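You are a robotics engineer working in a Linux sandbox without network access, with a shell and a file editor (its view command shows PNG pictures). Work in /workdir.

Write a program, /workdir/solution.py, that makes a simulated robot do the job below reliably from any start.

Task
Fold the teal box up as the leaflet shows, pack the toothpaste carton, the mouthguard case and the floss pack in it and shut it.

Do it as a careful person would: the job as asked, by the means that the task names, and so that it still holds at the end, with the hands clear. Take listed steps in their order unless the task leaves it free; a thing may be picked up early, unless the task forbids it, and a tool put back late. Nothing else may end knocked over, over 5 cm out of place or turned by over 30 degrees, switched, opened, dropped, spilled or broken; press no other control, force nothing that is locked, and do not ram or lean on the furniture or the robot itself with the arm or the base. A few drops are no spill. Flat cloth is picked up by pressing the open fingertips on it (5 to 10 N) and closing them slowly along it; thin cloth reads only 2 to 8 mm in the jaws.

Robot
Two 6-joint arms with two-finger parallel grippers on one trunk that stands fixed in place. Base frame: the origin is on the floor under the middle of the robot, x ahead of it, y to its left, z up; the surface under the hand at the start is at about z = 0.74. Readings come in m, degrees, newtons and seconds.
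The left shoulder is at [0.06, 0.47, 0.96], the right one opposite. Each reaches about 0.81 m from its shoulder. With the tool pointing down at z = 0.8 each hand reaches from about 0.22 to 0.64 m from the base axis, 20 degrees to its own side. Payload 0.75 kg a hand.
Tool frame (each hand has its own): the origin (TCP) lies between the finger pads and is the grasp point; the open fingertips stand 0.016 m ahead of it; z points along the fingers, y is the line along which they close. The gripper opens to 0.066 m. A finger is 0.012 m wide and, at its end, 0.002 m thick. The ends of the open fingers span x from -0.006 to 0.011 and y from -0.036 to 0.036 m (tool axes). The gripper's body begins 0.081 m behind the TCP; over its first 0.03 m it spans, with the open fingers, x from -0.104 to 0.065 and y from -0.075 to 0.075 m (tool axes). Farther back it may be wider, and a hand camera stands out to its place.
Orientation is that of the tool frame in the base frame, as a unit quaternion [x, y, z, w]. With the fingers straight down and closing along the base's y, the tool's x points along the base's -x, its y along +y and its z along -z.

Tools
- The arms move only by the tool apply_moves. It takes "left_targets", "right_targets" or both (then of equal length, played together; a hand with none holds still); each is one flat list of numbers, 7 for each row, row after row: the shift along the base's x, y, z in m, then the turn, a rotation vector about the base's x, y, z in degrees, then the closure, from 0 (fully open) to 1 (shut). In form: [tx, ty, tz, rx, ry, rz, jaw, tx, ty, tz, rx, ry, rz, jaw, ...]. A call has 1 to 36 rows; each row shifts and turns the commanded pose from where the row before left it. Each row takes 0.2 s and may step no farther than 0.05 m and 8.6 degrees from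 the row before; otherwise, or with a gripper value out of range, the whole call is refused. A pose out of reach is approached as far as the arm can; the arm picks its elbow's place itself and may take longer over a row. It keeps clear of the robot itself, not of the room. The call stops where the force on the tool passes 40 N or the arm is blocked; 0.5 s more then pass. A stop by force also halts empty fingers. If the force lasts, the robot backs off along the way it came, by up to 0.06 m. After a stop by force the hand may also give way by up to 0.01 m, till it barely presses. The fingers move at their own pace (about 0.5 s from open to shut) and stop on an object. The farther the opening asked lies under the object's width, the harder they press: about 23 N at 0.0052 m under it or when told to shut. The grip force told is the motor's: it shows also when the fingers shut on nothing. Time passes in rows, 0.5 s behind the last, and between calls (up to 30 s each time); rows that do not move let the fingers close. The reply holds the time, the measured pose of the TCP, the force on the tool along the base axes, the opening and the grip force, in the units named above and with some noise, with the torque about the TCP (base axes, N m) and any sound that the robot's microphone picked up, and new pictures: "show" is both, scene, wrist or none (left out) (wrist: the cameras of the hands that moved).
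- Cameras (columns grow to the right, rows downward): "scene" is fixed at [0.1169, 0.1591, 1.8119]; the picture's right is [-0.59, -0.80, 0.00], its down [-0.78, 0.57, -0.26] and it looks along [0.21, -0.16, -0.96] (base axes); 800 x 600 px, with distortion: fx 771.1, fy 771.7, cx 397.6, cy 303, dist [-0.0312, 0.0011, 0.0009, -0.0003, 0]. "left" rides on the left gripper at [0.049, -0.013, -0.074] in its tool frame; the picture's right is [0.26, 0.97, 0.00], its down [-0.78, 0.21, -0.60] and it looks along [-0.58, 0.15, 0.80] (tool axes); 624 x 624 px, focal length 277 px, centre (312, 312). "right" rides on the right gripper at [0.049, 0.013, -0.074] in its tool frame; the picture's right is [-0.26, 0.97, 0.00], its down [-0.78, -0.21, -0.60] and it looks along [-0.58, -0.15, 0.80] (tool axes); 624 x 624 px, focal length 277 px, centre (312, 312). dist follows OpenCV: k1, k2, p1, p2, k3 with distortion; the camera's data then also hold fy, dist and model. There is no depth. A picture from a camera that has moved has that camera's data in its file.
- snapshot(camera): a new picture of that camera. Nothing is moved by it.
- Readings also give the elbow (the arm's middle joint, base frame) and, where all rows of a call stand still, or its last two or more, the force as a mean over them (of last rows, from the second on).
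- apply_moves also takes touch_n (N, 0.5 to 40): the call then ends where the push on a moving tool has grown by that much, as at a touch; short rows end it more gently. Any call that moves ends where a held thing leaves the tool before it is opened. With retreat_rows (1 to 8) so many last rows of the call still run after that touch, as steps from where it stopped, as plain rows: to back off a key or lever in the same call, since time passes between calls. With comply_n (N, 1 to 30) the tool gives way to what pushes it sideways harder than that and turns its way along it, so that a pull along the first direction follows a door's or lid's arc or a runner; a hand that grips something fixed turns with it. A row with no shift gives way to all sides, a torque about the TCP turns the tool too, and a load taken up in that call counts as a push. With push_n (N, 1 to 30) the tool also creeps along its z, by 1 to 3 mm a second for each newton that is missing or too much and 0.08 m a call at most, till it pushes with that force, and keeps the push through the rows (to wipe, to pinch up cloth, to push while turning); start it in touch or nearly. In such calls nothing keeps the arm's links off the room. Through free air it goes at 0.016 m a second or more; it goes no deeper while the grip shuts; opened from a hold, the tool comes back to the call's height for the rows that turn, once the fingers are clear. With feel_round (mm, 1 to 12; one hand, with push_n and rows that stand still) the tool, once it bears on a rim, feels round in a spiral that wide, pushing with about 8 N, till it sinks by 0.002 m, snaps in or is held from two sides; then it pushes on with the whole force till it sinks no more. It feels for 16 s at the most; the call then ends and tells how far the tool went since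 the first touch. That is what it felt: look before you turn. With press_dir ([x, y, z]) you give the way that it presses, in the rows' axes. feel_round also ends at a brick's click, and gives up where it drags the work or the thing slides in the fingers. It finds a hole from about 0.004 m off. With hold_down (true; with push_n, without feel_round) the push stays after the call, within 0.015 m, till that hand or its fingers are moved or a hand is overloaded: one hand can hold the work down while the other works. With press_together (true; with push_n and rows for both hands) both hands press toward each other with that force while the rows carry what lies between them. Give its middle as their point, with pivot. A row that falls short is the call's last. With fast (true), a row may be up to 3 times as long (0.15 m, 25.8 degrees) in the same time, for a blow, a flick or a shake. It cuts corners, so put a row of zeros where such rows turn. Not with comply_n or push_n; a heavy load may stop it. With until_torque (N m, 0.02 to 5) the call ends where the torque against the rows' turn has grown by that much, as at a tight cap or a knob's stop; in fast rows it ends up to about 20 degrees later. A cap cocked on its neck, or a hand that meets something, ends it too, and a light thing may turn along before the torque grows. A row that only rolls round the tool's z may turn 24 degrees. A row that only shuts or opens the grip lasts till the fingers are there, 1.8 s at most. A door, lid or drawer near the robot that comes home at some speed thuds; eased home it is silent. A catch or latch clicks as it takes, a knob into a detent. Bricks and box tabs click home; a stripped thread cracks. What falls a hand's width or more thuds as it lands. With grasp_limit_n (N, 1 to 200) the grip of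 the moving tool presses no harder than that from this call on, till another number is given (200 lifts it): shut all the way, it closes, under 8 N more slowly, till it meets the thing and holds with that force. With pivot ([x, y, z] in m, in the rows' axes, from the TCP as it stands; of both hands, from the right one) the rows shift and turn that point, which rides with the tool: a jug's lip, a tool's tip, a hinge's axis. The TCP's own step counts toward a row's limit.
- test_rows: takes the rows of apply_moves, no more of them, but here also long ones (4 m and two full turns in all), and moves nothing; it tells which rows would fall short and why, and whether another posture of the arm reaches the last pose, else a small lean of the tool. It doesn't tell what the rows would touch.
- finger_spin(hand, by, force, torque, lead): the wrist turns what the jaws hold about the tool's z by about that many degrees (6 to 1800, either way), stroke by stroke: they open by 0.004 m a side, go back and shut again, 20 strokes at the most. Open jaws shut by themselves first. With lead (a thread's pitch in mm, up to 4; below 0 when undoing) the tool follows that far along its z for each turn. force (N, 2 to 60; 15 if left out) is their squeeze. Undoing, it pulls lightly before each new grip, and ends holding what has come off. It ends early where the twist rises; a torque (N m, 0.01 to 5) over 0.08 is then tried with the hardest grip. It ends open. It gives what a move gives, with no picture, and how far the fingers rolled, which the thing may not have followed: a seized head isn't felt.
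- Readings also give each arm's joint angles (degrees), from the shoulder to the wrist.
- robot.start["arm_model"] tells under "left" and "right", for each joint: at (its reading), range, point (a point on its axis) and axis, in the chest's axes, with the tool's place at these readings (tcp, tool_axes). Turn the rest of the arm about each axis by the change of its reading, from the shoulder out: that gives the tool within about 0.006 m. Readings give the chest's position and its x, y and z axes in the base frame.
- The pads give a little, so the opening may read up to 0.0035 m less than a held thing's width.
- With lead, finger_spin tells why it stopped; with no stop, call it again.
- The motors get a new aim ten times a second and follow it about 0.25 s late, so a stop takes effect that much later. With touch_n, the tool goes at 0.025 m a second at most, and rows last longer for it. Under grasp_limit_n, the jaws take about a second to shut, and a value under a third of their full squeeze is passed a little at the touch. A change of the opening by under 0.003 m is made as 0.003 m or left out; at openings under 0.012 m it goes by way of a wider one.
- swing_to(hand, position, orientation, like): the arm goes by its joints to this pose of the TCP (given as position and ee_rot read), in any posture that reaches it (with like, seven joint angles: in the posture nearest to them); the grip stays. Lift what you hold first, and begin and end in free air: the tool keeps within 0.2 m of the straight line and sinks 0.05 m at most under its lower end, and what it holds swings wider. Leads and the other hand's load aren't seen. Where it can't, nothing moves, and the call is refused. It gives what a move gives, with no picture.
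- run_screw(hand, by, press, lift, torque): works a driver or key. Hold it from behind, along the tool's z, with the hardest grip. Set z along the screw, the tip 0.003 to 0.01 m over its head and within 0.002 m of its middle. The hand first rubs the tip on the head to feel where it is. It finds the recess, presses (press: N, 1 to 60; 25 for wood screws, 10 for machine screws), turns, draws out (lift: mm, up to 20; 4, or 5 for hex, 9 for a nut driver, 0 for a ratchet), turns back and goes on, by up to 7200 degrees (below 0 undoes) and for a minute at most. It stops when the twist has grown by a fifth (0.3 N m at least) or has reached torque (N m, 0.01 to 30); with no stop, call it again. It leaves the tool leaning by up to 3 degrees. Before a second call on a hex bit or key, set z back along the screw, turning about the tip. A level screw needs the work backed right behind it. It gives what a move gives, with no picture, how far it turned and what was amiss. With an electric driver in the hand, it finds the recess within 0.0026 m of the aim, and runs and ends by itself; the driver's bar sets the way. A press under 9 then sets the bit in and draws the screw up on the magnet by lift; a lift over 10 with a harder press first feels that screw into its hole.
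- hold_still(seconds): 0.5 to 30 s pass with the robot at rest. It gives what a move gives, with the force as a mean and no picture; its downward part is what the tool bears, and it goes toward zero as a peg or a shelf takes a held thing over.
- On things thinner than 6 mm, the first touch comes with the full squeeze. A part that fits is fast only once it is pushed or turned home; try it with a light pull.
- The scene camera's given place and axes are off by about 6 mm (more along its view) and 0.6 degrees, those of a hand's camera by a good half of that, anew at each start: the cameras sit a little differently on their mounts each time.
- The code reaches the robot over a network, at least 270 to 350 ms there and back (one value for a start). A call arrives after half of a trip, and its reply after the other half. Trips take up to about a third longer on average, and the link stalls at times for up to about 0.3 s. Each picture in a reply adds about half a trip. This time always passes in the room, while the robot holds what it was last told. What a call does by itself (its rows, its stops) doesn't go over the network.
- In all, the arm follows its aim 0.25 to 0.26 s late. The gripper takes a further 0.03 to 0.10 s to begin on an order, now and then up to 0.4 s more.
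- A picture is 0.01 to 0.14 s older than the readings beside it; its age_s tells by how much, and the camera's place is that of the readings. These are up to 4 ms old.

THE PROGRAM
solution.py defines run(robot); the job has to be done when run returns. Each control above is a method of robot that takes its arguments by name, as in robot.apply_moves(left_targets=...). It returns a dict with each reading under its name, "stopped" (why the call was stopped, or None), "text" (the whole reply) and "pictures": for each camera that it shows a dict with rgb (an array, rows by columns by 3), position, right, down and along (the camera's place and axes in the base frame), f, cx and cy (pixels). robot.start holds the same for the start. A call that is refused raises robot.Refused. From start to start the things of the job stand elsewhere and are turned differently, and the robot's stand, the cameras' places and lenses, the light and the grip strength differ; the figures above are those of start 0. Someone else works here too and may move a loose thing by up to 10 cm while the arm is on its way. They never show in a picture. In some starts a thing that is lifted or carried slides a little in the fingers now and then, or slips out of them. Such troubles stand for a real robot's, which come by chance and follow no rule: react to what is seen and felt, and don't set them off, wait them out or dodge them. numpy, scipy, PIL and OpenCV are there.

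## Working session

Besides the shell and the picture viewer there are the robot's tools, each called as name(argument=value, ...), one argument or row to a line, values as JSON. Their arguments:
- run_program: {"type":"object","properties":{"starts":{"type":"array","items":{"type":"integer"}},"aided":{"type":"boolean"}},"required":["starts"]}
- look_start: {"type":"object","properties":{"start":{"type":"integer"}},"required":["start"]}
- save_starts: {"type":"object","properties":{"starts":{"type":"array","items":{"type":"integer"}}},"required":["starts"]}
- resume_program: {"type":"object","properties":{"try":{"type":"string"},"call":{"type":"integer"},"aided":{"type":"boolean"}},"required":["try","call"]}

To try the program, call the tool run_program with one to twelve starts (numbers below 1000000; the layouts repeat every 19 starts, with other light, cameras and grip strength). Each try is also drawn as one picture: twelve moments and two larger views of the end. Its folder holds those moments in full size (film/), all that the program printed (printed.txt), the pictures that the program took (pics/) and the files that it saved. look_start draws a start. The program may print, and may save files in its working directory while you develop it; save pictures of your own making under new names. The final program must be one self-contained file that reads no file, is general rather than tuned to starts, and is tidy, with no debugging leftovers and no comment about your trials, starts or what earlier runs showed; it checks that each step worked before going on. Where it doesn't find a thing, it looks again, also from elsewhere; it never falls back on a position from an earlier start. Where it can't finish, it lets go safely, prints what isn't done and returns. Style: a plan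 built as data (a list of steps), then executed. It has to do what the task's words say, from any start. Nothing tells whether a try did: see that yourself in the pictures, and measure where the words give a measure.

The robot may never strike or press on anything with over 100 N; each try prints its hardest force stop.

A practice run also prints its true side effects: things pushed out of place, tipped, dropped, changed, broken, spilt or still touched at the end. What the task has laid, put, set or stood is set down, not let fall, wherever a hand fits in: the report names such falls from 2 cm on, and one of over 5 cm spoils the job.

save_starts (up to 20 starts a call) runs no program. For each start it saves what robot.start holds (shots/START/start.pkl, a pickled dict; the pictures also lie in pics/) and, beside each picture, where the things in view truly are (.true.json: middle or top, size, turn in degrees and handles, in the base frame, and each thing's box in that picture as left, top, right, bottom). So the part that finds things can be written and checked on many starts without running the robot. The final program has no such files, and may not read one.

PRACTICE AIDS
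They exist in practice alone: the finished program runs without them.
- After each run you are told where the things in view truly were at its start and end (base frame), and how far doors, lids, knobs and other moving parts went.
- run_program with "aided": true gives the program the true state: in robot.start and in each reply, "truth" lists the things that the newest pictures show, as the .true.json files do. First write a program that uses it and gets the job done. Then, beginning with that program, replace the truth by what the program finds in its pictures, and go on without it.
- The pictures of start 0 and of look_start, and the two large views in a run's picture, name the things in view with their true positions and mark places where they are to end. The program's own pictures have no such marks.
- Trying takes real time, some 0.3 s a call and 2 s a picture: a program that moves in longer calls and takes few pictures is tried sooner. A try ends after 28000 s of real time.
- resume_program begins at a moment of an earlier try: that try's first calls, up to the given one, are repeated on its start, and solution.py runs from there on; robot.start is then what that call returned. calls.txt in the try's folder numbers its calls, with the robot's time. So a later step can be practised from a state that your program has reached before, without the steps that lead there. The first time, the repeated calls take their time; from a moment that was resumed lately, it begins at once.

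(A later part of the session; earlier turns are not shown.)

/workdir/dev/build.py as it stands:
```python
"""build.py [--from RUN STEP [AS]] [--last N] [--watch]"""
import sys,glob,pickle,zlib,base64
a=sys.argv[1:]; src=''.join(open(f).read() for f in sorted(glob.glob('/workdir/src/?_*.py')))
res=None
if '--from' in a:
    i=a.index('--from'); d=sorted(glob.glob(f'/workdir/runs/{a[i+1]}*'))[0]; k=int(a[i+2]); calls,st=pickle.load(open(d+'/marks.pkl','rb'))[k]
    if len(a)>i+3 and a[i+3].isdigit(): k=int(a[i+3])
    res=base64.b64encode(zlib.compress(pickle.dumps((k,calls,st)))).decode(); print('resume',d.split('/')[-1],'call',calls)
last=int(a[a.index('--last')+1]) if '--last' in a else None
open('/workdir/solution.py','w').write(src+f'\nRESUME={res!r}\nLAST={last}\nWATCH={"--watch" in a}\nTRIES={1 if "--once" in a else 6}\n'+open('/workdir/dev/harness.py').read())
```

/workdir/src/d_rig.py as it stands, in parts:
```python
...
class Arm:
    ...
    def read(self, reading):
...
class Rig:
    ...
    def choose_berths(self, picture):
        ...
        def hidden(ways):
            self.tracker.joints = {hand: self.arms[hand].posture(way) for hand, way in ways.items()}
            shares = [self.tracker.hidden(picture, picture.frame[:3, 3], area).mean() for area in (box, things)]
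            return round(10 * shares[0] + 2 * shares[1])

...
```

```bash
cd /workdir && sed -i 's/round(10 \* shares\[0\] + 2 \* shares\[1\])/round(10 * shares[0] + shares[1])/' src/d_rig.py && python3 dev/dry.py 17 | cut -c1-100 && python3 dev/build.py && python3 -c "import ast;ast.parse(open('solution.py').read())"
```

```text
17 push_box  t=1002 {'r front wall': (1.3, 3), 'r wall top': (-0.2, 3), 'r inner wall': (1.7, 3)}
'NoneType' object has no attribute 'camera'
18 shut_lid  t=1059 {'hands': (28.6, 23)}
```

run_program(
  starts=[200,201,202,203,204,205,206,207,210,216,232,122],
  aided=true,
)

```text
start 200: the program crashed; ended at 980 s after 517 calls; force stops 0; side effects: none; picture: runs/063_start200/film.png
truly, at the start (base frame, m): teal box middle [0.292, 0.145, 0.741], turned -13.0 degrees; toothpaste carton middle [0.274, -0.095, 0.753], turned -38.0 degrees; teal box inside top [0.293, 0.147, 0.743], turned -13.0 degrees; mouthguard case middle [0.389, -0.179, 0.752], turned -118.0 degrees; floss pack middle [0.459, -0.059, 0.75], turned 105.0 degrees; teal box back wall middle [0.315, 0.246, 0.741], turned to -0.0 degrees (shut 90.0, open 0.0); teal box right side middle [0.403, 0.12, 0.741], turned to -0.0 degrees (shut 90.0, open 0.0); teal box front wall middle [0.27, 0.044, 0.741], turned to -0.0 degrees (shut 90.0, open 0.0); teal box left side middle [0.182, 0.17, 0.741], turned to -0.0 degrees (shut 90.0, open 0.0); teal box right back ear middle [0.425, 0.22, 0.741], turned to 0.0 degrees (shut 90.0, open 0.0); teal box wall top middle [0.263, 0.015, 0.741], turned to -0.0 degrees (shut 90.0, open 0.0); teal box left back ear middle [0.205, 0.27, 0.741], turned to 0.0 degrees (shut 90.0, open 0.0); teal box right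 front ear middle [0.38, 0.02, 0.741], turned to -0.0 degrees (shut 90.0, open 0.0); teal box left front ear middle [0.16, 0.07, 0.741], turned to -0.0 degrees (shut 90.0, open 0.0); teal box inner wall middle [0.257, -0.013, 0.741], turned to -0.0 degrees (shut 90.0, open 0.0); teal box lid middle [0.337, 0.342, 0.741], turned to 0.0 degrees (shut 90.0, open 0.0)
truly, at the end (base frame, m): teal box middle [0.349, -0.014, 0.742], turned 0.0 degrees; toothpaste carton middle [0.53, -0.387, 0.753], turned -90.0 degrees; teal box inside top [0.349, -0.012, 0.743], turned 0.0 degrees; mouthguard case middle [0.419, -0.435, 0.752], turned 178.0 degrees; teal box lid middle [0.35, 0.188, 0.741], turned to 0.0 degrees (shut 90.0, open 0.0); teal box lid flap middle [0.351, 0.281, 0.742], turned to 0.0 degrees (shut 90.0, open 0.0); teal box right front ear middle [0.408, -0.089, 0.77], turned to 86.9 degrees (shut 90.0, open 0.0); teal box right lid wing middle [0.453, 0.19, 0.742], turned to 0.2 degrees (shut 90.0, open 0.0); teal box left lid wing middle [0.248, 0.191, 0.742], turned to 0.1 degrees (shut 90.0, open 0.0); teal box back wall middle [0.35, 0.09, 0.742], turned to -0.0 degrees (shut 90.0, open 0.0); teal box right side middle [0.438, -0.014, 0.768], turned to 86.0 degrees (shut 90.0, open 0.0); teal box front wall middle [0.349, -0.117, 0.742], turned to 0.0 degrees (shut 90.0, open 0.0); teal box wall top middle [0.348, -0.147, 0.742], turned to -0.0 degrees (shut 90.0, open 0.0); teal box inner wall middle [0.348, -0.176, 0.742], turned to 0.0 degrees (shut 90.0, open 0.0); teal box right back ear middle [0.409, 0.059, 0.77], turned to 90.3 degrees (shut 90.0, open 0.0); teal box left back ear middle [0.289, 0.06, 0.771], turned to 90.1 degrees (shut 90.0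, open 0.0)
truly, parts that move: teal box back wall turns from 90 (shut) to 0 (open) degrees: -0 at the start, -2 to 1.8 on the way, -0 at the end; teal box right side turns from 90 (shut) to 0 (open) degrees: -0 at the start, -0 to 148 on the way, 86 at the end; teal box front wall turns from 90 (shut) to 0 (open) degrees: -0 at the start, -6.8 to 0.2 on the way, 0 at the end; teal box left side turns from 90 (shut) to 0 (open) degrees: -0 at the start, -0 to 144.8 on the way, 83.3 at the end; teal box right back ear turns from 90 (shut) to 0 (open) degrees: 0 at the start, -27.9 to 161.2 on the way, 90.3 at the end; teal box wall top turns from 90 (shut) to 0 (open) degrees: -0 at the start, -0.1 to 1.8 on the way, -0 at the end; teal box left back ear turns from 90 (shut) to 0 (open) degrees: 0 at the start, -18.2 to 164.5 on the way, 90.1 at the end; teal box right front ear turns from 90 (shut) to 0 (open) degrees: -0 at the start, -27.9 to 152.1 on the way, 86.9 at the end
Traceback (most recent call last):
  File "solution.py", line 1791, in run
    pickle.dump(rig.marks,open('marks.pkl','wb')); pickle.dump(rig.log,open('log.pkl','wb'))
    ~~~~~~~~~~~^^^^^^^^^^^^^^^^^^^^^^^^^^^^^^^^^^
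_pickle.PicklingError: Can't pickle <class '<run_path>.Way'>: import of module '<run_path>' failed

start 201: the program crashed; ended at 1821 s after 915 calls; force stops 3, the hardest at 43 N; side effects: none; picture: runs/063_start201/film.png
truly, at the start (base frame, m): teal box middle [0.355, 0.193, 0.741], turned -10.0 degrees; toothpaste carton middle [0.434, -0.107, 0.753], turned 1.0 degrees; teal box inside top [0.355, 0.194, 0.743], turned -10.0 degrees; mouthguard case middle [0.394, -0.281, 0.752], turned -67.0 degrees; floss pack middle [0.48, -0.013, 0.75], turned -10.0 degrees; teal box front wall middle [0.337, 0.091, 0.741], turned to -0.0 degrees (shut 90.0, open 0.0); teal box wall top middle [0.332, 0.061, 0.741], turned to -0.0 degrees (shut 90.0, open 0.0); teal box left side middle [0.243, 0.212, 0.741], turned to -0.0 degrees (shut 90.0, open 0.0); teal box left front ear middle [0.226, 0.11, 0.741], turned to -0.0 degrees (shut 90.0, open 0.0); teal box inner wall middle [0.327, 0.032, 0.741], turned to -0.0 degrees (shut 90.0, open 0.0); teal box right side middle [0.466, 0.174, 0.741], turned to -0.0 degrees (shut 90.0, open 0.0); teal box right front ear middle [0.449, 0.073, 0.741], turned to -0.0 degrees (shut 90.0, open 0.0); teal box back wall middle [0.372, 0.294, 0.741], turned to -0.0 degrees (shut 90.0, open 0.0); teal box left back ear middle [0.26, 0.313, 0.741], turned to 0.0 degrees (shut 90.0, open 0.0); teal box right back ear middle [0.483, 0.275, 0.741], turned to 0.0 degrees (shut 90.0, open 0.0); teal box lid middle [0.388, 0.391, 0.741], turned to 0.0 degrees (shut 90.0, open 0.0)
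truly, at the end (base frame, m): teal box middle [0.425, -0.05, 0.742], turned -6.0 degrees; toothpaste carton middle [0.529, -0.394, 0.753], turned 89.0 degrees; teal box inside top [0.425, -0.048, 0.743], turned -6.0 degrees; mouthguard case middle [0.418, -0.44, 0.752], turned -1.0 degrees; floss pack middle [0.292, -0.333, 0.75], turned 89.0 degrees; new sieve middle [0.3, -0.6, 0.766], turned -90.0 degrees
truly, parts that move: teal box front wall turns from 90 (shut) to 0 (open) degrees: -0 at the start, -5.6 to 90.6 on the way, 89.5 at the end; teal box wall top turns from 90 (shut) to 0 (open) degrees: -0 at the start, -2.2 to 91.2 on the way, 90.5 at the end; teal box left side turns from 90 (shut) to 0 (open) degrees: -0 at the start, -0 to 143.7 on the way, 89.3 at the end; teal box left front ear turns from 90 (shut) to 0 (open) degrees: -0 at the start, -15.6 to 151 on the way, 89.6 at the end; teal box inner wall turns from 90 (shut) to 0 (open) degrees: -0 at the start, -0.3 to 120.5 on the way, 88.8 at the end; teal box right side turns from 90 (shut) to 0 (open) degrees: -0 at the start, -0 to 146.7 on the way, 89.3 at the end; teal box right front ear turns from 90 (shut) to 0 (open) degrees: -0 at the start, -24 to 151.3 on the way, 89.6 at the end; teal box back wall turns from 90 (shut) to 0 (open) degrees: -0 at the start, -3.9 to 1.5 on the way, -0 at the end
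Traceback (most recent call last):
  File "solution.py", line 1791, in run
    pickle.dump(rig.marks,open('marks.pkl','wb')); pickle.dump(rig.log,open('log.pkl','wb'))
    ~~~~~~~~~~~^^^^^^^^^^^^^^^^^^^^^^^^^^^^^^^^^^
_pickle.PicklingError: Can't pickle <class '<run_path>.Way'>: import of module '<run_path>' failed

start 202: the program crashed; ended at 1815 s after 954 calls; force stops 1, the hardest at 40 N; side effects: none; picture: runs/063_start202/film.png
truly, at the start (base frame, m): teal box middle [0.291, 0.146, 0.741], turned -8.0 degrees; toothpaste carton middle [0.318, -0.112, 0.753], turned -42.0 degrees; teal box inside top [0.291, 0.147, 0.743], turned -8.0 degrees; mouthguard case middle [0.308, -0.273, 0.752], turned 175.0 degrees; floss pack middle [0.458, -0.119, 0.75], turned 171.0 degrees; teal box inner wall middle [0.27, -0.015, 0.741], turned to -0.0 degrees (shut 90.0, open 0.0); teal box right front ear middle [0.39, 0.029, 0.741], turned to -0.0 degrees (shut 90.0, open 0.0); teal box wall top middle [0.273, 0.014, 0.741], turned to -0.0 degrees (shut 90.0, open 0.0); teal box front wall middle [0.277, 0.043, 0.741], turned to -0.0 degrees (shut 90.0, open 0.0); teal box left front ear middle [0.165, 0.059, 0.741], turned to -0.0 degrees (shut 90.0, open 0.0); teal box left side middle [0.179, 0.161, 0.741], turned to -0.0 degrees (shut 90.0, open 0.0); teal box right side middle [0.403, 0.131, 0.741], turned to -0.0 degrees (shut 90.0, open 0.0); teal box back wall middle [0.305, 0.248, 0.741], turned to -0.0 degrees (shut 90.0, open 0.0); teal box left back ear middle [0.193, 0.262, 0.741], turned to 0.0 degrees (shut 90.0, open 0.0); teal box right back ear middle [0.417, 0.232, 0.741], turned to 0.0 degrees (shut 90.0, open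 0.0); teal box lid middle [0.318, 0.345, 0.741], turned to 0.0 degrees (shut 90.0, open 0.0)
truly, at the end (base frame, m): teal box middle [0.424, -0.042, 0.741], turned -5.0 degrees; toothpaste carton middle [0.534, -0.39, 0.753], turned -89.0 degrees; teal box inside top [0.424, -0.04, 0.743], turned -5.0 degrees; mouthguard case middle [0.425, -0.437, 0.752], turned 179.0 degrees; floss pack middle [0.302, -0.336, 0.75], turned -179.0 degrees; new sieve middle [0.25, -0.65, 0.766], turned -90.0 degrees
truly, parts that move: teal box inner wall turns from 90 (shut) to 0 (open) degrees: -0 at the start, -0 to 123.1 on the way, 88.9 at the end; teal box right front ear turns from 90 (shut) to 0 (open) degrees: -0 at the start, -23 to 152.4 on the way, 89.6 at the end; teal box wall top turns from 90 (shut) to 0 (open) degrees: -0 at the start, -0.9 to 91.4 on the way, 90.3 at the end; teal box front wall turns from 90 (shut) to 0 (open) degrees: -0 at the start, -4.1 to 91.3 on the way, 89.5 at the end; teal box left front ear turns from 90 (shut) to 0 (open) degrees: -0 at the start, -19.4 to 152.6 on the way, 89.6 at the end; teal box left side turns from 90 (shut) to 0 (open) degrees: -0 at the start, -0 to 145.4 on the way, 89.2 at the end; teal box right side turns from 90 (shut) to 0 (open) degrees: -0 at the start, -0 to 146.5 on the way, 89.3 at the end; teal box back wall turns from 90 (shut) to 0 (open) degrees: -0 at the start, -1.6 to 0.9 on the way, -0 at the end
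Traceback (most recent call last):
  File "solution.py", line 1791, in run
    pickle.dump(rig.marks,open('marks.pkl','wb')); pickle.dump(rig.log,open('log.pkl','wb'))
    ~~~~~~~~~~~^^^^^^^^^^^^^^^^^^^^^^^^^^^^^^^^^^
_pickle.PicklingError: Can't pickle <class '<run_path>.Way'>: import of module '<run_path>' failed

start 203: the program crashed; ended at 998 s after 513 calls; force stops 3, the hardest at 54 N; side effects: none; picture: runs/063_start203/film.png
truly, at the start (base frame, m): teal box middle [0.323, 0.225, 0.741], turned 20.0 degrees; toothpaste carton middle [0.364, -0.02, 0.753], turned -157.0 degrees; teal box inside top [0.322, 0.226, 0.743], turned 20.0 degrees; mouthguard case middle [0.397, -0.22, 0.752], turned -10.0 degrees; floss pack middle [0.503, -0.118, 0.75], turned -171.0 degrees; teal box left front ear middle [0.253, 0.089, 0.741], turned to -0.0 degrees (shut 90.0, open 0.0); teal box front wall middle [0.359, 0.128, 0.741], turned to -0.0 degrees (shut 90.0, open 0.0); teal box left side middle [0.217, 0.185, 0.741], turned to 0.0 degrees (shut 90.0, open 0.0); teal box wall top middle [0.369, 0.1, 0.741], turned to -0.0 degrees (shut 90.0, open 0.0); teal box inner wall middle [0.38, 0.072, 0.741], turned to -0.0 degrees (shut 90.0, open 0.0); teal box left back ear middle [0.181, 0.281, 0.741], turned to 0.0 degrees (shut 90.0, open 0.0); teal box right front ear middle [0.464, 0.168, 0.741], turned to -0.0 degrees (shut 90.0, open 0.0); teal box back wall middle [0.287, 0.321, 0.741], turned to -0.0 degrees (shut 90.0, open 0.0); teal box right side middle [0.429, 0.264, 0.741], turned to -0.0 degrees (shut 90.0, open 0.0); teal box right back ear middle [0.393, 0.36, 0.741], turned to 0.0 degrees (shut 90.0, open 0.0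); teal box left lid wing middle [0.155, 0.38, 0.741], turned to 0.0 degrees (shut 90.0, open 0.0)
truly, at the end (base frame, m): teal box middle [0.352, -0.02, 0.742], turned 0.0 degrees; toothpaste carton middle [0.53, -0.396, 0.753], turned -89.0 degrees; teal box inside top [0.352, -0.018, 0.743], turned 0.0 degrees; mouthguard case middle [0.425, -0.445, 0.752], turned -2.0 degrees; floss pack middle [0.299, -0.335, 0.75], turned -180.0 degrees; teal box lid middle [0.353, 0.181, 0.741], turned to 0.0 degrees (shut 90.0, open 0.0); teal box lid flap middle [0.353, 0.275, 0.742], turned to 0.2 degrees (shut 90.0, open 0.0); teal box left front ear middle [0.292, -0.095, 0.771], turned to 86.8 degrees (shut 90.0, open 0.0); teal box left lid wing middle [0.251, 0.185, 0.742], turned to 0.3 degrees (shut 90.0, open 0.0); teal box right lid wing middle [0.455, 0.184, 0.742], turned to 0.3 degrees (shut 90.0, open 0.0); teal box left side middle [0.263, -0.02, 0.768], turned to 83.2 degrees (shut 90.0, open 0.0); teal box back wall middle [0.353, 0.083, 0.742], turned to -0.0 degrees (shut 90.0, open 0.0); teal box wall top middle [0.352, -0.153, 0.742], turned to -0.0 degrees (shut 90.0, open 0.0); teal box front wall middle [0.352, -0.123, 0.742], turned to 0.0 degrees (shut 90.0, open 0.0); teal box inner wall middle [0.352, -0.183, 0.742], turned to 0.0 degrees (shut 90.0, open 0.0); teal box left back ear middle [0.292, 0.053, 0.771], turned to 89.4 degrees (shut 90.0, open 0.0)
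truly, parts that move: teal box left front ear turns from 90 (shut) to 0 (open) degrees: -0 at the start, -12.7 to 152.2 on the way, 86.8 at the end; teal box front wall turns from 90 (shut) to 0 (open) degrees: -0 at the start, -4.8 to 0.2 on the way, 0 at the end; teal box left side turns from 90 (shut) to 0 (open) degrees: 0 at the start, 0 to 142.1 on the way, 83.2 at the end; teal box wall top turns from 90 (shut) to 0 (open) degrees: -0 at the start, -0.1 to 1.3 on the way, -0 at the end; teal box inner wall turns from 90 (shut) to 0 (open) degrees: -0 at the start, -0 to 2.5 on the way, 0 at the end; teal box left back ear turns from 90 (shut) to 0 (open) degrees: 0 at the start, -12.7 to 163.2 on the way, 89.4 at the end; teal box right front ear turns from 90 (shut) to 0 (open) degrees: -0 at the start, -17.2 to 151.9 on the way, 86.6 at the end; teal box back wall turns from 90 (shut) to 0 (open) degrees: -0 at the start, -0.9 to 0.8 on the way, -0 at the end
Traceback (most recent call last):
  File "solution.py", line 1791, in run
    pickle.dump(rig.marks,open('marks.pkl','wb')); pickle.dump(rig.log,open('log.pkl','wb'))
    ~~~~~~~~~~~^^^^^^^^^^^^^^^^^^^^^^^^^^^^^^^^^^
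_pickle.PicklingError: Can't pickle <class '<run_path>.Way'>: import of module '<run_path>' failed

start 204: the program crashed; ended at 1994 s after 1074 calls; force stops 2, the hardest at 40 N; side effects: none; picture: runs/063_start204/film.png
truly, at the start (base frame, m): teal box middle [0.402, 0.191, 0.741], turned 0.0 degrees; toothpaste carton middle [0.314, -0.082, 0.753], turned -24.0 degrees; teal box inside top [0.402, 0.193, 0.743], turned 0.0 degrees; mouthguard case middle [0.494, -0.255, 0.752], turned -143.0 degrees; floss pack middle [0.492, -0.065, 0.75], turned 40.0 degrees; teal box left side middle [0.289, 0.191, 0.741], turned to -0.0 degrees (shut 90.0, open 0.0); teal box front wall middle [0.403, 0.088, 0.741], turned to -0.0 degrees (shut 90.0, open 0.0); teal box back wall middle [0.402, 0.295, 0.741], turned to -0.0 degrees (shut 90.0, open 0.0); teal box wall top middle [0.403, 0.058, 0.741], turned to -0.0 degrees (shut 90.0, open 0.0); teal box left front ear middle [0.29, 0.088, 0.741], turned to -0.0 degrees (shut 90.0, open 0.0); teal box right side middle [0.515, 0.192, 0.741], turned to -0.0 degrees (shut 90.0, open 0.0); teal box left back ear middle [0.289, 0.293, 0.741], turned to 0.0 degrees (shut 90.0, open 0.0); teal box inner wall middle [0.403, 0.029, 0.741], turned to -0.0 degrees (shut 90.0, open 0.0); teal box right front ear middle [0.516, 0.09, 0.741], turned to -0.0 degrees (shut 90.0, open 0.0); teal box right back ear middle [0.515, 0.295, 0.741], turned to 0.0 degrees (shut 90.0, open 0.0); teal box lid middle [0.401, 0.393, 0.741], turned to 0.0 degrees (shut 90.0, open 0.0)
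truly, at the end (base frame, m): teal box middle [0.419, -0.041, 0.742], turned -5.0 degrees; toothpaste carton middle [0.529, -0.384, 0.753], turned -90.0 degrees; teal box inside top [0.419, -0.039, 0.743], turned -5.0 degrees; mouthguard case middle [0.416, -0.435, 0.752], turned -180.0 degrees; floss pack middle [0.295, -0.333, 0.75], turned 91.0 degrees; new sieve middle [0.35, -0.6, 0.766], turned -90.0 degrees
truly, parts that move: teal box left side turns from 90 (shut) to 0 (open) degrees: -0 at the start, -0 to 143.3 on the way, 89.8 at the end; teal box front wall turns from 90 (shut) to 0 (open) degrees: -0 at the start, -0.9 to 90.7 on the way, 89.5 at the end; teal box back wall turns from 90 (shut) to 0 (open) degrees: -0 at the start, -2.9 to 0.1 on the way, -0 at the end; teal box wall top turns from 90 (shut) to 0 (open) degrees: -0 at the start, -1.1 to 95 on the way, 94.5 at the end; teal box left front ear turns from 90 (shut) to 0 (open) degrees: -0 at the start, -14.4 to 151.1 on the way, 89.6 at the end; teal box right side turns from 90 (shut) to 0 (open) degrees: -0 at the start, -0 to 147.1 on the way, 89.8 at the end; teal box left back ear turns from 90 (shut) to 0 (open) degrees: 0 at the start, -14.6 to 162.9 on the way, 89.9 at the end; teal box inner wall turns from 90 (shut) to 0 (open) degrees: -0 at the start, -0 to 108.6 on the way, 84.7 at the end
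Traceback (most recent call last):
  File "solution.py", line 1791, in run
    pickle.dump(rig.marks,open('marks.pkl','wb')); pickle.dump(rig.log,open('log.pkl','wb'))
    ~~~~~~~~~~~^^^^^^^^^^^^^^^^^^^^^^^^^^^^^^^^^^
_pickle.PicklingError: Can't pickle <class '<run_path>.Way'>: import of module '<run_path>' failed

start 205: the program crashed; ended at 1982 s after 1013 calls; force stops 0; side effects: none; picture: runs/063_start205/film.png
truly, at the start (base frame, m): teal box middle [0.343, 0.145, 0.741], turned -28.0 degrees; toothpaste carton middle [0.272, -0.091, 0.753], turned -45.0 degrees; teal box inside top [0.344, 0.146, 0.743], turned -28.0 degrees; mouthguard case middle [0.534, -0.025, 0.752], turned -107.0 degrees; floss pack middle [0.491, -0.19, 0.75], turned 154.0 degrees; teal box right front ear middle [0.395, 0.001, 0.741], turned to -0.0 degrees (shut 90.0, open 0.0); teal box inner wall middle [0.267, 0.001, 0.741], turned to -0.0 degrees (shut 90.0, open 0.0); teal box wall top middle [0.281, 0.027, 0.741], turned to -0.0 degrees (shut 90.0, open 0.0); teal box front wall middle [0.295, 0.054, 0.741], turned to -0.0 degrees (shut 90.0, open 0.0); teal box left front ear middle [0.195, 0.107, 0.741], turned to -0.0 degrees (shut 90.0, open 0.0); teal box left side middle [0.243, 0.198, 0.741], turned to -0.0 degrees (shut 90.0, open 0.0); teal box right side middle [0.443, 0.092, 0.741], turned to -0.0 degrees (shut 90.0, open 0.0); teal box back wall middle [0.391, 0.236, 0.741], turned to -0.0 degrees (shut 90.0, open 0.0); teal box left back ear middle [0.291, 0.288, 0.741], turned to 0.0 degrees (shut 90.0, open 0.0); teal box right back ear middle [0.491, 0.183, 0.741], turned to 0.0 degrees (shut 90.0, open 0.0); teal box lid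 middle [0.437, 0.323, 0.741], turned to 0.0 degrees (shut 90.0, open 0.0)
truly, at the end (base frame, m): teal box middle [0.346, 0.11, 0.741], turned 0.0 degrees; toothpaste carton middle [0.34, 0.144, 0.756], turned -180.0 degrees; teal box inside top [0.346, 0.112, 0.743], turned 0.0 degrees; mouthguard case middle [0.37, 0.087, 0.755], turned -92.0 degrees; floss pack middle [0.309, 0.101, 0.753], turned -179.0 degrees; new sieve middle [0.3, -0.65, 0.766], turned -90.0 degrees
truly, parts that move: teal box right front ear turns from 90 (shut) to 0 (open) degrees: -0 at the start, -25 to 150.5 on the way, 89.6 at the end; teal box inner wall turns from 90 (shut) to 0 (open) degrees: -0 at the start, -0 to 126 on the way, 90.2 at the end; teal box wall top turns from 90 (shut) to 0 (open) degrees: -0 at the start, -0.2 to 90 on the way, 89.1 at the end; teal box front wall turns from 90 (shut) to 0 (open) degrees: -0 at the start, -1.3 to 90.6 on the way, 89.5 at the end; teal box left front ear turns from 90 (shut) to 0 (open) degrees: -0 at the start, -25.3 to 150.8 on the way, 89.6 at the end; teal box left side turns from 90 (shut) to 0 (open) degrees: -0 at the start, -0 to 147.2 on the way, 89.5 at the end; teal box right side turns from 90 (shut) to 0 (open) degrees: -0 at the start, -0 to 147 on the way, 89.5 at the end; teal box back wall turns from 90 (shut) to 0 (open) degrees: -0 at the start, -1.4 to 90.5 on the way, 87.7 at the end
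Traceback (most recent call last):
  File "solution.py", line 1791, in run
    pickle.dump(rig.marks,open('marks.pkl','wb')); pickle.dump(rig.log,open('log.pkl','wb'))
    ~~~~~~~~~~~^^^^^^^^^^^^^^^^^^^^^^^^^^^^^^^^^^
_pickle.PicklingError: Can't pickle <class '<run_path>.Way'>: import of module '<run_path>' failed

start 206: the program crashed; ended at 1783 s after 914 calls; force stops 1, the hardest at 40 N; side effects: none; picture: runs/063_start206/film.png
truly, at the start (base frame, m): teal box middle [0.378, 0.224, 0.741], turned -13.0 degrees; toothpaste carton middle [0.513, -0.199, 0.753], turned -40.0 degrees; teal box inside top [0.378, 0.226, 0.743], turned -13.0 degrees; mouthguard case middle [0.384, -0.248, 0.752], turned 115.0 degrees; floss pack middle [0.347, -0.098, 0.75], turned 156.0 degrees; teal box front wall middle [0.355, 0.123, 0.741], turned to -0.0 degrees (shut 90.0, open 0.0); teal box left side middle [0.268, 0.25, 0.741], turned to -0.0 degrees (shut 90.0, open 0.0); teal box wall top middle [0.348, 0.094, 0.741], turned to -0.0 degrees (shut 90.0, open 0.0); teal box right side middle [0.488, 0.199, 0.741], turned to -0.0 degrees (shut 90.0, open 0.0); teal box back wall middle [0.401, 0.325, 0.741], turned to -0.0 degrees (shut 90.0, open 0.0); teal box left front ear middle [0.245, 0.15, 0.741], turned to -0.0 degrees (shut 90.0, open 0.0); teal box inner wall middle [0.341, 0.066, 0.741], turned to -0.0 degrees (shut 90.0, open 0.0); teal box right front ear middle [0.465, 0.099, 0.741], turned to -0.0 degrees (shut 90.0, open 0.0); teal box left back ear middle [0.291, 0.349, 0.741], turned to 0.0 degrees (shut 90.0, open 0.0); teal box right back ear middle [0.511, 0.299, 0.741], turned to 0.0 degrees (shut 90.0, open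 0.0); teal box lid middle [0.423, 0.42, 0.741], turned to 0.0 degrees (shut 90.0, open 0.0)
truly, at the end (base frame, m): teal box middle [0.345, 0.097, 0.741], turned 0.0 degrees; toothpaste carton middle [0.341, 0.137, 0.756], turned -1.0 degrees; teal box inside top [0.345, 0.099, 0.743], turned 0.0 degrees; mouthguard case middle [0.37, 0.083, 0.755], turned -91.0 degrees; floss pack middle [0.307, 0.081, 0.753], turned 179.0 degrees; new sieve middle [0.35, -0.6, 0.766], turned -90.0 degrees
truly, parts that move: teal box front wall turns from 90 (shut) to 0 (open) degrees: -0 at the start, -2 to 90.7 on the way, 89.5 at the end; teal box left side turns from 90 (shut) to 0 (open) degrees: -0 at the start, -0 to 144.9 on the way, 89.6 at the end; teal box wall top turns from 90 (shut) to 0 (open) degrees: -0 at the start, -0.5 to 94.4 on the way, 92.9 at the end; teal box right side turns from 90 (shut) to 0 (open) degrees: -0 at the start, -0 to 146.4 on the way, 89.6 at the end; teal box back wall turns from 90 (shut) to 0 (open) degrees: -0 at the start, -3.8 to 90.6 on the way, 87.7 at the end; teal box left front ear turns from 90 (shut) to 0 (open) degrees: -0 at the start, -19 to 151.9 on the way, 89.6 at the end; teal box inner wall turns from 90 (shut) to 0 (open) degrees: -0 at the start, -0 to 122.7 on the way, 86.3 at the end; teal box right front ear turns from 90 (shut) to 0 (open) degrees: -0 at the start, -22.7 to 150.8 on the way, 89.6 at the end
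Traceback (most recent call last):
  File "solution.py", line 1791, in run
    pickle.dump(rig.marks,open('marks.pkl','wb')); pickle.dump(rig.log,open('log.pkl','wb'))
    ~~~~~~~~~~~^^^^^^^^^^^^^^^^^^^^^^^^^^^^^^^^^^
_pickle.PicklingError: Can't pickle <class '<run_path>.Way'>: import of module '<run_path>' failed

start 207: the program crashed; ended at 2046 s after 1064 calls; force stops 5, the hardest at 45 N; side effects: none; picture: runs/063_start207/film.png
truly, at the start (base frame, m): teal box middle [0.3, 0.05, 0.741], turned 7.0 degrees; toothpaste carton middle [0.227, -0.228, 0.753], turned 95.0 degrees; teal box inside top [0.3, 0.051, 0.743], turned 7.0 degrees; mouthguard case middle [0.385, -0.273, 0.752], turned -102.0 degrees; floss pack middle [0.417, -0.183, 0.75], turned -33.0 degrees; teal box right side middle [0.412, 0.064, 0.741], turned to -0.0 degrees (shut 90.0, open 0.0); teal box front wall middle [0.313, -0.053, 0.741], turned to -0.0 degrees (shut 90.0, open 0.0); teal box right front ear middle [0.425, -0.038, 0.741], turned to -0.0 degrees (shut 90.0, open 0.0); teal box wall top middle [0.317, -0.083, 0.741], turned to -0.0 degrees (shut 90.0, open 0.0); teal box inner wall middle [0.321, -0.112, 0.741], turned to -0.0 degrees (shut 90.0, open 0.0); teal box back wall middle [0.287, 0.152, 0.741], turned to -0.0 degrees (shut 90.0, open 0.0); teal box right back ear middle [0.399, 0.166, 0.741], turned to 0.0 degrees (shut 90.0, open 0.0); teal box left side middle [0.188, 0.035, 0.741], turned to -0.0 degrees (shut 90.0, open 0.0); teal box left front ear middle [0.201, -0.066, 0.741], turned to -0.0 degrees (shut 90.0, open 0.0); leaflet middle [0.631, -0.006, 0.873], turned -101.0 degrees; teal box left back ear middle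 [0.175, 0.137, 0.741], turned to 0.0 degrees (shut 90.0, open 0.0)
truly, at the end (base frame, m): teal box middle [0.426, -0.041, 0.742], turned -5.0 degrees; toothpaste carton middle [0.43, -0.444, 0.753], turned -1.0 degrees; teal box inside top [0.426, -0.04, 0.743], turned -5.0 degrees; mouthguard case middle [0.306, -0.33, 0.752], turned -92.0 degrees; floss pack middle [0.547, -0.301, 0.75], turned 0.0 degrees; new sieve middle [0.25, -0.7, 0.766], turned -90.0 degrees
truly, parts that move: teal box right side turns from 90 (shut) to 0 (open) degrees: -0 at the start, -0 to 146.9 on the way, 89.6 at the end; teal box front wall turns from 90 (shut) to 0 (open) degrees: -0 at the start, -2.5 to 90.6 on the way, 89.5 at the end; teal box right front ear turns from 90 (shut) to 0 (open) degrees: -0 at the start, -26.6 to 150.8 on the way, 89.6 at the end; teal box wall top turns from 90 (shut) to 0 (open) degrees: -0 at the start, -0.3 to 94.8 on the way, 93.1 at the end; teal box inner wall turns from 90 (shut) to 0 (open) degrees: -0 at the start, -0 to 125.1 on the way, 86.1 at the end; teal box back wall turns from 90 (shut) to 0 (open) degrees: -0 at the start, -1.5 to 0.2 on the way, -0 at the end; teal box right back ear turns from 90 (shut) to 0 (open) degrees: 0 at the start, -26.5 to 161.4 on the way, 90.1 at the end; teal box left side turns from 90 (shut) to 0 (open) degrees: -0 at the start, -0 to 146.1 on the way, 89.6 at the end
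Traceback (most recent call last):
  File "solution.py", line 1791, in run
    pickle.dump(rig.marks,open('marks.pkl','wb')); pickle.dump(rig.log,open('log.pkl','wb'))
    ~~~~~~~~~~~^^^^^^^^^^^^^^^^^^^^^^^^^^^^^^^^^^
_pickle.PicklingError: Can't pickle <class '<run_path>.Way'>: import of module '<run_path>' failed

start 210: the program crashed; ended at 1849 s after 957 calls; force stops 1, the hardest at 46 N; side effects: none; picture: runs/063_start210/film.png
truly, at the start (base frame, m): teal box middle [0.346, 0.132, 0.741], turned -2.0 degrees; toothpaste carton middle [0.464, -0.172, 0.753], turned -1.0 degrees; teal box inside top [0.346, 0.134, 0.743], turned -2.0 degrees; mouthguard case middle [0.338, -0.139, 0.752], turned -31.0 degrees; floss pack middle [0.526, -0.018, 0.75], turned 177.0 degrees; teal box inner wall middle [0.341, -0.031, 0.741], turned to -0.0 degrees (shut 90.0, open 0.0); teal box wall top middle [0.342, -0.001, 0.741], turned to -0.0 degrees (shut 90.0, open 0.0); teal box front wall middle [0.343, 0.029, 0.741], turned to -0.0 degrees (shut 90.0, open 0.0); teal box right front ear middle [0.456, 0.025, 0.741], turned to -0.0 degrees (shut 90.0, open 0.0); teal box back wall middle [0.35, 0.235, 0.741], turned to -0.0 degrees (shut 90.0, open 0.0); teal box left side middle [0.233, 0.136, 0.741], turned to -0.0 degrees (shut 90.0, open 0.0); teal box left back ear middle [0.237, 0.238, 0.741], turned to 0.0 degrees (shut 90.0, open 0.0); teal box left front ear middle [0.23, 0.033, 0.741], turned to -0.0 degrees (shut 90.0, open 0.0); teal box lid middle [0.353, 0.333, 0.741], turned to 0.0 degrees (shut 90.0, open 0.0); teal box right side middle [0.459, 0.128, 0.741], turned to -0.0 degrees (shut 90.0, open 0.0); teal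 box right back ear middle [0.463, 0.23, 0.741], turned to 0.0 degrees (shut 90.0, open 0.0)
truly, at the end (base frame, m): teal box middle [0.342, 0.103, 0.741], turned -1.0 degrees; toothpaste carton middle [0.343, 0.148, 0.756], turned -5.0 degrees; teal box inside top [0.342, 0.105, 0.743], turned -1.0 degrees; mouthguard case middle [0.364, 0.087, 0.755], turned -92.0 degrees; floss pack middle [0.295, 0.088, 0.753], turned 89.0 degrees; teal box left lid wing middle [0.259, 0.109, 0.772], turned to 88.1 degrees (shut 90.0, open 0.0); teal box left side middle [0.255, 0.105, 0.768], turned to 89.5 degrees (shut 90.0, open 0.0); teal box left back ear middle [0.286, 0.178, 0.768], turned to 89.5 degrees (shut 90.0, open 0.0); new sieve middle [0.25, -0.65, 0.766], turned -90.0 degrees; teal box lid middle [0.342, 0.11, 0.792], turned to 93.9 degrees (shut 90.0, open 0.0); teal box back wall middle [0.343, 0.181, 0.768], turned to 87.7 degrees (shut 90.0, open 0.0); teal box wall top middle [0.34, 0.03, 0.795], turned to 89.3 degrees (shut 90.0, open 0.0); teal box lid flap middle [0.34, 0.038, 0.768], turned to 85.9 degrees (shut 90.0, open 0.0); teal box inner wall middle [0.34, 0.033, 0.768], turned to 89.9 degrees (shut 90.0, open 0.0); teal box front wall middle [0.34, 0.026, 0.768], turned to 89.5 degrees (shut 90.0, open 0.0); teal box right back ear middle [0.401, 0.175, 0.768], turned to 89.5 degrees (shut 90.0, open 0.0)
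truly, parts that move: teal box inner wall turns from 90 (shut) to 0 (open) degrees: -0 at the start, -0 to 122.6 on the way, 89.9 at the end; teal box wall top turns from 90 (shut) to 0 (open) degrees: -0 at the start, -0.5 to 90.4 on the way, 89.3 at the end; teal box front wall turns from 90 (shut) to 0 (open) degrees: -0 at the start, -6.5 to 90.9 on the way, 89.5 at the end; teal box right front ear turns from 90 (shut) to 0 (open) degrees: -0 at the start, -24.6 to 151.8 on the way, 89.6 at the end; teal box back wall turns from 90 (shut) to 0 (open) degrees: -0 at the start, -1.5 to 90.5 on the way, 87.7 at the end; teal box left side turns from 90 (shut) to 0 (open) degrees: -0 at the start, -0 to 140.2 on the way, 89.5 at the end; teal box left back ear turns from 90 (shut) to 0 (open) degrees: 0 at the start, -8.3 to 163.9 on the way, 89.5 at the end; teal box left front ear turns from 90 (shut) to 0 (open) degrees: -0 at the start, -8.1 to 151.8 on the way, 89.6 at the end
Traceback (most recent call last):
  File "solution.py", line 1791, in run
    pickle.dump(rig.marks,open('marks.pkl','wb')); pickle.dump(rig.log,open('log.pkl','wb'))
    ~~~~~~~~~~~^^^^^^^^^^^^^^^^^^^^^^^^^^^^^^^^^^
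_pickle.PicklingError: Can't pickle <class '<run_path>.Way'>: import of module '<run_path>' failed

start 216: the program crashed; ended at 609 s after 331 calls; force stops 2, the hardest at 40 N; side effects: wj kit is still touched; wj kit left side is still touched; picture: runs/063_start216/film.png
truly, at the start (base frame, m): teal box middle [0.266, 0.201, 0.741], turned 6.0 degrees; toothpaste carton middle [0.293, -0.041, 0.753], turned -143.0 degrees; teal box inside top [0.266, 0.202, 0.743], turned 6.0 degrees; mouthguard case middle [0.416, -0.15, 0.752], turned 56.0 degrees; floss pack middle [0.503, -0.056, 0.75], turned 111.0 degrees; teal box inner wall middle [0.282, 0.039, 0.741], turned to -0.0 degrees (shut 90.0, open 0.0); teal box wall top middle [0.279, 0.068, 0.741], turned to -0.0 degrees (shut 90.0, open 0.0); teal box front wall middle [0.277, 0.098, 0.741], turned to -0.0 degrees (shut 90.0, open 0.0); teal box right front ear middle [0.389, 0.11, 0.741], turned to -0.0 degrees (shut 90.0, open 0.0); teal box right side middle [0.379, 0.212, 0.741], turned to -0.0 degrees (shut 90.0, open 0.0); teal box left front ear middle [0.164, 0.088, 0.741], turned to -0.0 degrees (shut 90.0, open 0.0); teal box right back ear middle [0.369, 0.314, 0.741], turned to 0.0 degrees (shut 90.0, open 0.0); teal box back wall middle [0.256, 0.303, 0.741], turned to -0.0 degrees (shut 90.0, open 0.0); teal box left side middle [0.154, 0.19, 0.741], turned to -0.0 degrees (shut 90.0, open 0.0); teal box lid middle [0.247, 0.401, 0.741], turned to 0.0 degrees (shut 90.0, open 0.0); teal box right lid wing middle [0.348, 0.414, 0.741], turned to 0.0 degrees (shut 90.0, open 0.0)
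truly, at the end (base frame, m): teal box middle [0.196, 0.16, 1.088], turned -2.0 degrees; toothpaste carton middle [0.533, -0.391, 0.753], turned -90.0 degrees; teal box inside top [0.195, 0.161, 1.089], turned -2.0 degrees; mouthguard case middle [0.297, -0.333, 0.752], turned 89.0 degrees; floss pack middle [0.517, -0.512, 0.75], turned 90.0 degrees; teal box left side middle [0.119, 0.162, 1.038], turned to 86.2 degrees (shut 90.0, open 0.0); teal box left back ear middle [0.122, 0.264, 1.037], turned to 0.0 degrees (shut 90.0, open 0.0); teal box back wall middle [0.2, 0.263, 1.087], turned to -2.5 degrees (shut 90.0, open 0.0); teal box left front ear middle [0.116, 0.059, 1.038], turned to 0.0 degrees (shut 90.0, open 0.0); teal box front wall middle [0.193, 0.056, 1.089], turned to -0.0 degrees (shut 90.0, open 0.0); teal box right side middle [0.233, 0.159, 1.173], turned to 84.7 degrees (shut 90.0, open 0.0); teal box left lid wing middle [0.142, 0.365, 1.004], turned to 0.3 degrees (shut 90.0, open 0.0); teal box right back ear middle [0.238, 0.261, 1.174], turned to -5.0 degrees (shut 90.0, open 0.0); teal box wall top middle [0.192, 0.027, 1.089], turned to -0.0 degrees (shut 90.0, open 0.0); teal box lid middle [0.208, 0.36, 1.083], turned to -1.2 degrees (shut 90.0, open 0.0); teal box inner wall middle [0.191, -0.003, 1.089], turned to 0.0 degrees (shut 90.0, open 0.0)
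truly, parts that move: teal box inner wall turns from 90 (shut) to 0 (open) degrees: -0 at the start, -0 to 0.1 on the way, 0 at the end; teal box wall top turns from 90 (shut) to 0 (open) degrees: -0 at the start, -0.1 to -0 on the way, -0 at the end; teal box front wall turns from 90 (shut) to 0 (open) degrees: -0 at the start, -0 to 0.2 on the way, -0 at the end; teal box right front ear turns from 90 (shut) to 0 (open) degrees: -0 at the start, -19.3 to -0 on the way, -4.8 at the end; teal box right side turns from 90 (shut) to 0 (open) degrees: -0 at the start, -0 to 145.1 on the way, 84.7 at the end; teal box left front ear turns from 90 (shut) to 0 (open) degrees: -0 at the start, -0 to -0 on the way, 0 at the end; teal box right back ear turns from 90 (shut) to 0 (open) degrees: 0 at the start, -19.6 to 0 on the way, -5 at the end; teal box back wall turns from 90 (shut) to 0 (open) degrees: -0 at the start, -2.5 to 0.2 on the way, -2.5 at the end
Traceback (most recent call last):
  File "solution.py", line 1791, in run
    pickle.dump(rig.marks,open('marks.pkl','wb')); pickle.dump(rig.log,open('log.pkl','wb'))
    ~~~~~~~~~~~^^^^^^^^^^^^^^^^^^^^^^^^^^^^^^^^^^
_pickle.PicklingError: Can't pickle <class '<run_path>.Way'>: import of module '<run_path>' failed

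start 232: the program crashed; ended at 1272 s after 649 calls; force stops 0; side effects: none; picture: runs/063_start232/film.png
truly, at the start (base frame, m): teal box middle [0.382, 0.154, 0.741], turned 28.0 degrees; toothpaste carton middle [0.553, -0.02, 0.753], turned 20.0 degrees; teal box inside top [0.381, 0.156, 0.743], turned 28.0 degrees; mouthguard case middle [0.348, -0.224, 0.752], turned -106.0 degrees; floss pack middle [0.441, -0.207, 0.75], turned -100.0 degrees; teal box left side middle [0.281, 0.102, 0.741], turned to -0.0 degrees (shut 90.0, open 0.0); teal box left back ear middle [0.234, 0.193, 0.741], turned to 0.0 degrees (shut 90.0, open 0.0); teal box back wall middle [0.334, 0.246, 0.741], turned to -0.0 degrees (shut 90.0, open 0.0); teal box left front ear middle [0.329, 0.011, 0.741], turned to -0.0 degrees (shut 90.0, open 0.0); teal box front wall middle [0.43, 0.063, 0.741], turned to -0.0 degrees (shut 90.0, open 0.0); teal box wall top middle [0.443, 0.036, 0.741], turned to -0.0 degrees (shut 90.0, open 0.0); teal box inner wall middle [0.457, 0.01, 0.741], turned to -0.0 degrees (shut 90.0, open 0.0); teal box right side middle [0.482, 0.206, 0.741], turned to -0.0 degrees (shut 90.0, open 0.0); teal box right back ear middle [0.434, 0.297, 0.741], turned to 0.0 degrees (shut 90.0, open 0.0); teal box left lid wing middle [0.196, 0.288, 0.741], turned to 0.0 degrees (shut 90.0, open 0.0); teal box lid middle [0.289, 0.332, 0.741], turned to 0.0 degrees (shut 90.0, open 0.0)
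truly, at the end (base frame, m): teal box middle [0.349, -0.015, 0.742], turned -1.0 degrees; toothpaste carton middle [0.529, -0.396, 0.753], turned 90.0 degrees; teal box inside top [0.349, -0.014, 0.743], turned -1.0 degrees; mouthguard case middle [0.416, -0.443, 0.752], turned 177.0 degrees; floss pack middle [0.293, -0.333, 0.75], turned -90.0 degrees; teal box lid middle [0.352, 0.186, 0.741], turned to 0.0 degrees (shut 90.0, open 0.0); teal box lid flap middle [0.354, 0.279, 0.742], turned to 0.1 degrees (shut 90.0, open 0.0); teal box left front ear middle [0.287, -0.089, 0.771], turned to 86.6 degrees (shut 90.0, open 0.0); teal box right lid wing middle [0.454, 0.188, 0.742], turned to 0.3 degrees (shut 90.0, open 0.0); teal box left lid wing middle [0.25, 0.191, 0.742], turned to 0.1 degrees (shut 90.0, open 0.0); teal box back wall middle [0.351, 0.088, 0.742], turned to -0.0 degrees (shut 90.0, open 0.0); teal box left side middle [0.26, -0.014, 0.768], turned to 83.3 degrees (shut 90.0, open 0.0); teal box wall top middle [0.347, -0.148, 0.742], turned to -0.0 degrees (shut 90.0, open 0.0); teal box front wall middle [0.348, -0.119, 0.742], turned to 0.1 degrees (shut 90.0, open 0.0); teal box inner wall middle [0.347, -0.178, 0.742], turned to 0.0 degrees (shut 90.0, open 0.0); teal box right back ear middle [0.41, 0.057, 0.77], turned to 89.6 degrees (shut 90.0, open 0.0)
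truly, parts that move: teal box left side turns from 90 (shut) to 0 (open) degrees: -0 at the start, -0 to 143.5 on the way, 83.3 at the end; teal box left back ear turns from 90 (shut) to 0 (open) degrees: 0 at the start, -14.7 to 164.3 on the way, 89.2 at the end; teal box back wall turns from 90 (shut) to 0 (open) degrees: -0 at the start, -1.4 to 0.7 on the way, -0 at the end; teal box left front ear turns from 90 (shut) to 0 (open) degrees: -0 at the start, -14.5 to 151.9 on the way, 86.6 at the end; teal box front wall turns from 90 (shut) to 0 (open) degrees: -0 at the start, -4.3 to 0.1 on the way, 0.1 at the end; teal box wall top turns from 90 (shut) to 0 (open) degrees: -0 at the start, -0.1 to 1.2 on the way, -0 at the end; teal box inner wall turns from 90 (shut) to 0 (open) degrees: -0 at the start, -0 to 2.3 on the way, 0 at the end; teal box right side turns from 90 (shut) to 0 (open) degrees: -0 at the start, -0 to 147.2 on the way, 85.2 at the end
Traceback (most recent call last):
  File "solution.py", line 1791, in run
    pickle.dump(rig.marks,open('marks.pkl','wb')); pickle.dump(rig.log,open('log.pkl','wb'))
    ~~~~~~~~~~~^^^^^^^^^^^^^^^^^^^^^^^^^^^^^^^^^^
_pickle.PicklingError: Can't pickle <class '<run_path>.Way'>: import of module '<run_path>' failed

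start 122: the program crashed; ended at 623 s after 306 calls; force stops 6, the hardest at 48 N; side effects: none; picture: runs/063_start122/film.png
truly, at the start (base frame, m): teal box middle [0.411, 0.144, 0.741], turned -19.0 degrees; toothpaste carton middle [0.632, -0.104, 0.753], turned 74.0 degrees; teal box inside top [0.412, 0.146, 0.743], turned -19.0 degrees; mouthguard case middle [0.542, -0.115, 0.752], turned -80.0 degrees; floss pack middle [0.464, -0.17, 0.75], turned -86.0 degrees; new sieve middle [0.35, -0.65, 0.766], turned -90.0 degrees; teal box left side middle [0.304, 0.18, 0.741], turned to -0.0 degrees (shut 90.0, open 0.0); teal box left front ear middle [0.272, 0.083, 0.741], turned to -0.0 degrees (shut 90.0, open 0.0); teal box front wall middle [0.378, 0.046, 0.741], turned to -0.0 degrees (shut 90.0, open 0.0); teal box wall top middle [0.369, 0.018, 0.741], turned to -0.0 degrees (shut 90.0, open 0.0); teal box inner wall middle [0.36, -0.01, 0.741], turned to -0.0 degrees (shut 90.0, open 0.0); teal box left back ear middle [0.337, 0.277, 0.741], turned to 0.0 degrees (shut 90.0, open 0.0); teal box back wall middle [0.444, 0.242, 0.741], turned to -0.0 degrees (shut 90.0, open 0.0); teal box right side middle [0.519, 0.108, 0.741], turned to -0.0 degrees (shut 90.0, open 0.0); teal box right front ear middle [0.486, 0.011, 0.741], turned to -0.0 degrees (shut 90.0, open 0.0); teal box right back ear middle [0.551, 0.205, 0.741], turned to 0.0 degrees (shut 90.0, open 0.0)
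truly, at the end (base frame, m): teal box middle [0.338, 0.132, 0.742], turned 0.0 degrees; toothpaste carton middle [0.406, -0.438, 0.753], turned -3.0 degrees; teal box inside top [0.338, 0.134, 0.743], turned 0.0 degrees; mouthguard case middle [0.295, -0.327, 0.752], turned -92.0 degrees; floss pack middle [0.541, -0.3, 0.75], turned -90.0 degrees; teal box right side middle [0.444, 0.132, 0.76], turned to 43.1 degrees (shut 90.0, open 0.0); teal box right back ear middle [0.444, 0.234, 0.76], turned to -0.0 degrees (shut 90.0, open 0.0); teal box back wall middle [0.338, 0.235, 0.742], turned to -0.0 degrees (shut 90.0, open 0.0); teal box right front ear middle [0.443, 0.029, 0.76], turned to -0.0 degrees (shut 90.0, open 0.0); teal box front wall middle [0.337, 0.029, 0.742], turned to 0.0 degrees (shut 90.0, open 0.0); teal box right lid wing middle [0.44, 0.336, 0.742], turned to 0.1 degrees (shut 90.0, open 0.0); teal box lid middle [0.338, 0.333, 0.741], turned to 0.0 degrees (shut 90.0, open 0.0); teal box wall top middle [0.337, -0.001, 0.742], turned to -0.0 degrees (shut 90.0, open 0.0); teal box left side middle [0.224, 0.132, 0.742], turned to 0.1 degrees (shut 90.0, open 0.0); teal box inner wall middle [0.337, -0.031, 0.742], turned to 0.0 degrees (shut 90.0, open 0.0); teal box left lid wing middle [0.236, 0.337, 0.742], turned to 0.1 degrees (shut 90.0, open 0.0)
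truly, parts that move: teal box left side turns from 90 (shut) to 0 (open) degrees: -0 at the start, -0 to 0.1 on the way, 0.1 at the end; teal box left front ear turns from 90 (shut) to 0 (open) degrees: -0 at the start, -0 to 0.1 on the way, 0.1 at the end; teal box front wall turns from 90 (shut) to 0 (open) degrees: -0 at the start, -0 to 0.1 on the way, 0 at the end; teal box wall top turns from 90 (shut) to 0 (open) degrees: -0 at the start, -0.1 to -0 on the way, -0 at the end; teal box inner wall turns from 90 (shut) to 0 (open) degrees: -0 at the start, -0 to 0.1 on the way, 0 at the end; teal box left back ear turns from 90 (shut) to 0 (open) degrees: 0 at the start, 0 to 0 on the way, 0 at the end; teal box back wall turns from 90 (shut) to 0 (open) degrees: -0 at the start, -0 to -0 on the way, -0 at the end; teal box right side turns from 90 (shut) to 0 (open) degrees: -0 at the start, -0 to 80.4 on the way, 43.1 at the end
Traceback (most recent call last):
  File "solution.py", line 1791, in run
    pickle.dump(rig.marks,open('marks.pkl','wb')); pickle.dump(rig.log,open('log.pkl','wb'))
    ~~~~~~~~~~~^^^^^^^^^^^^^^^^^^^^^^^^^^^^^^^^^^
_pickle.PicklingError: Can't pickle <class '<run_path>.Way'>: import of module '<run_path>' failed
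```

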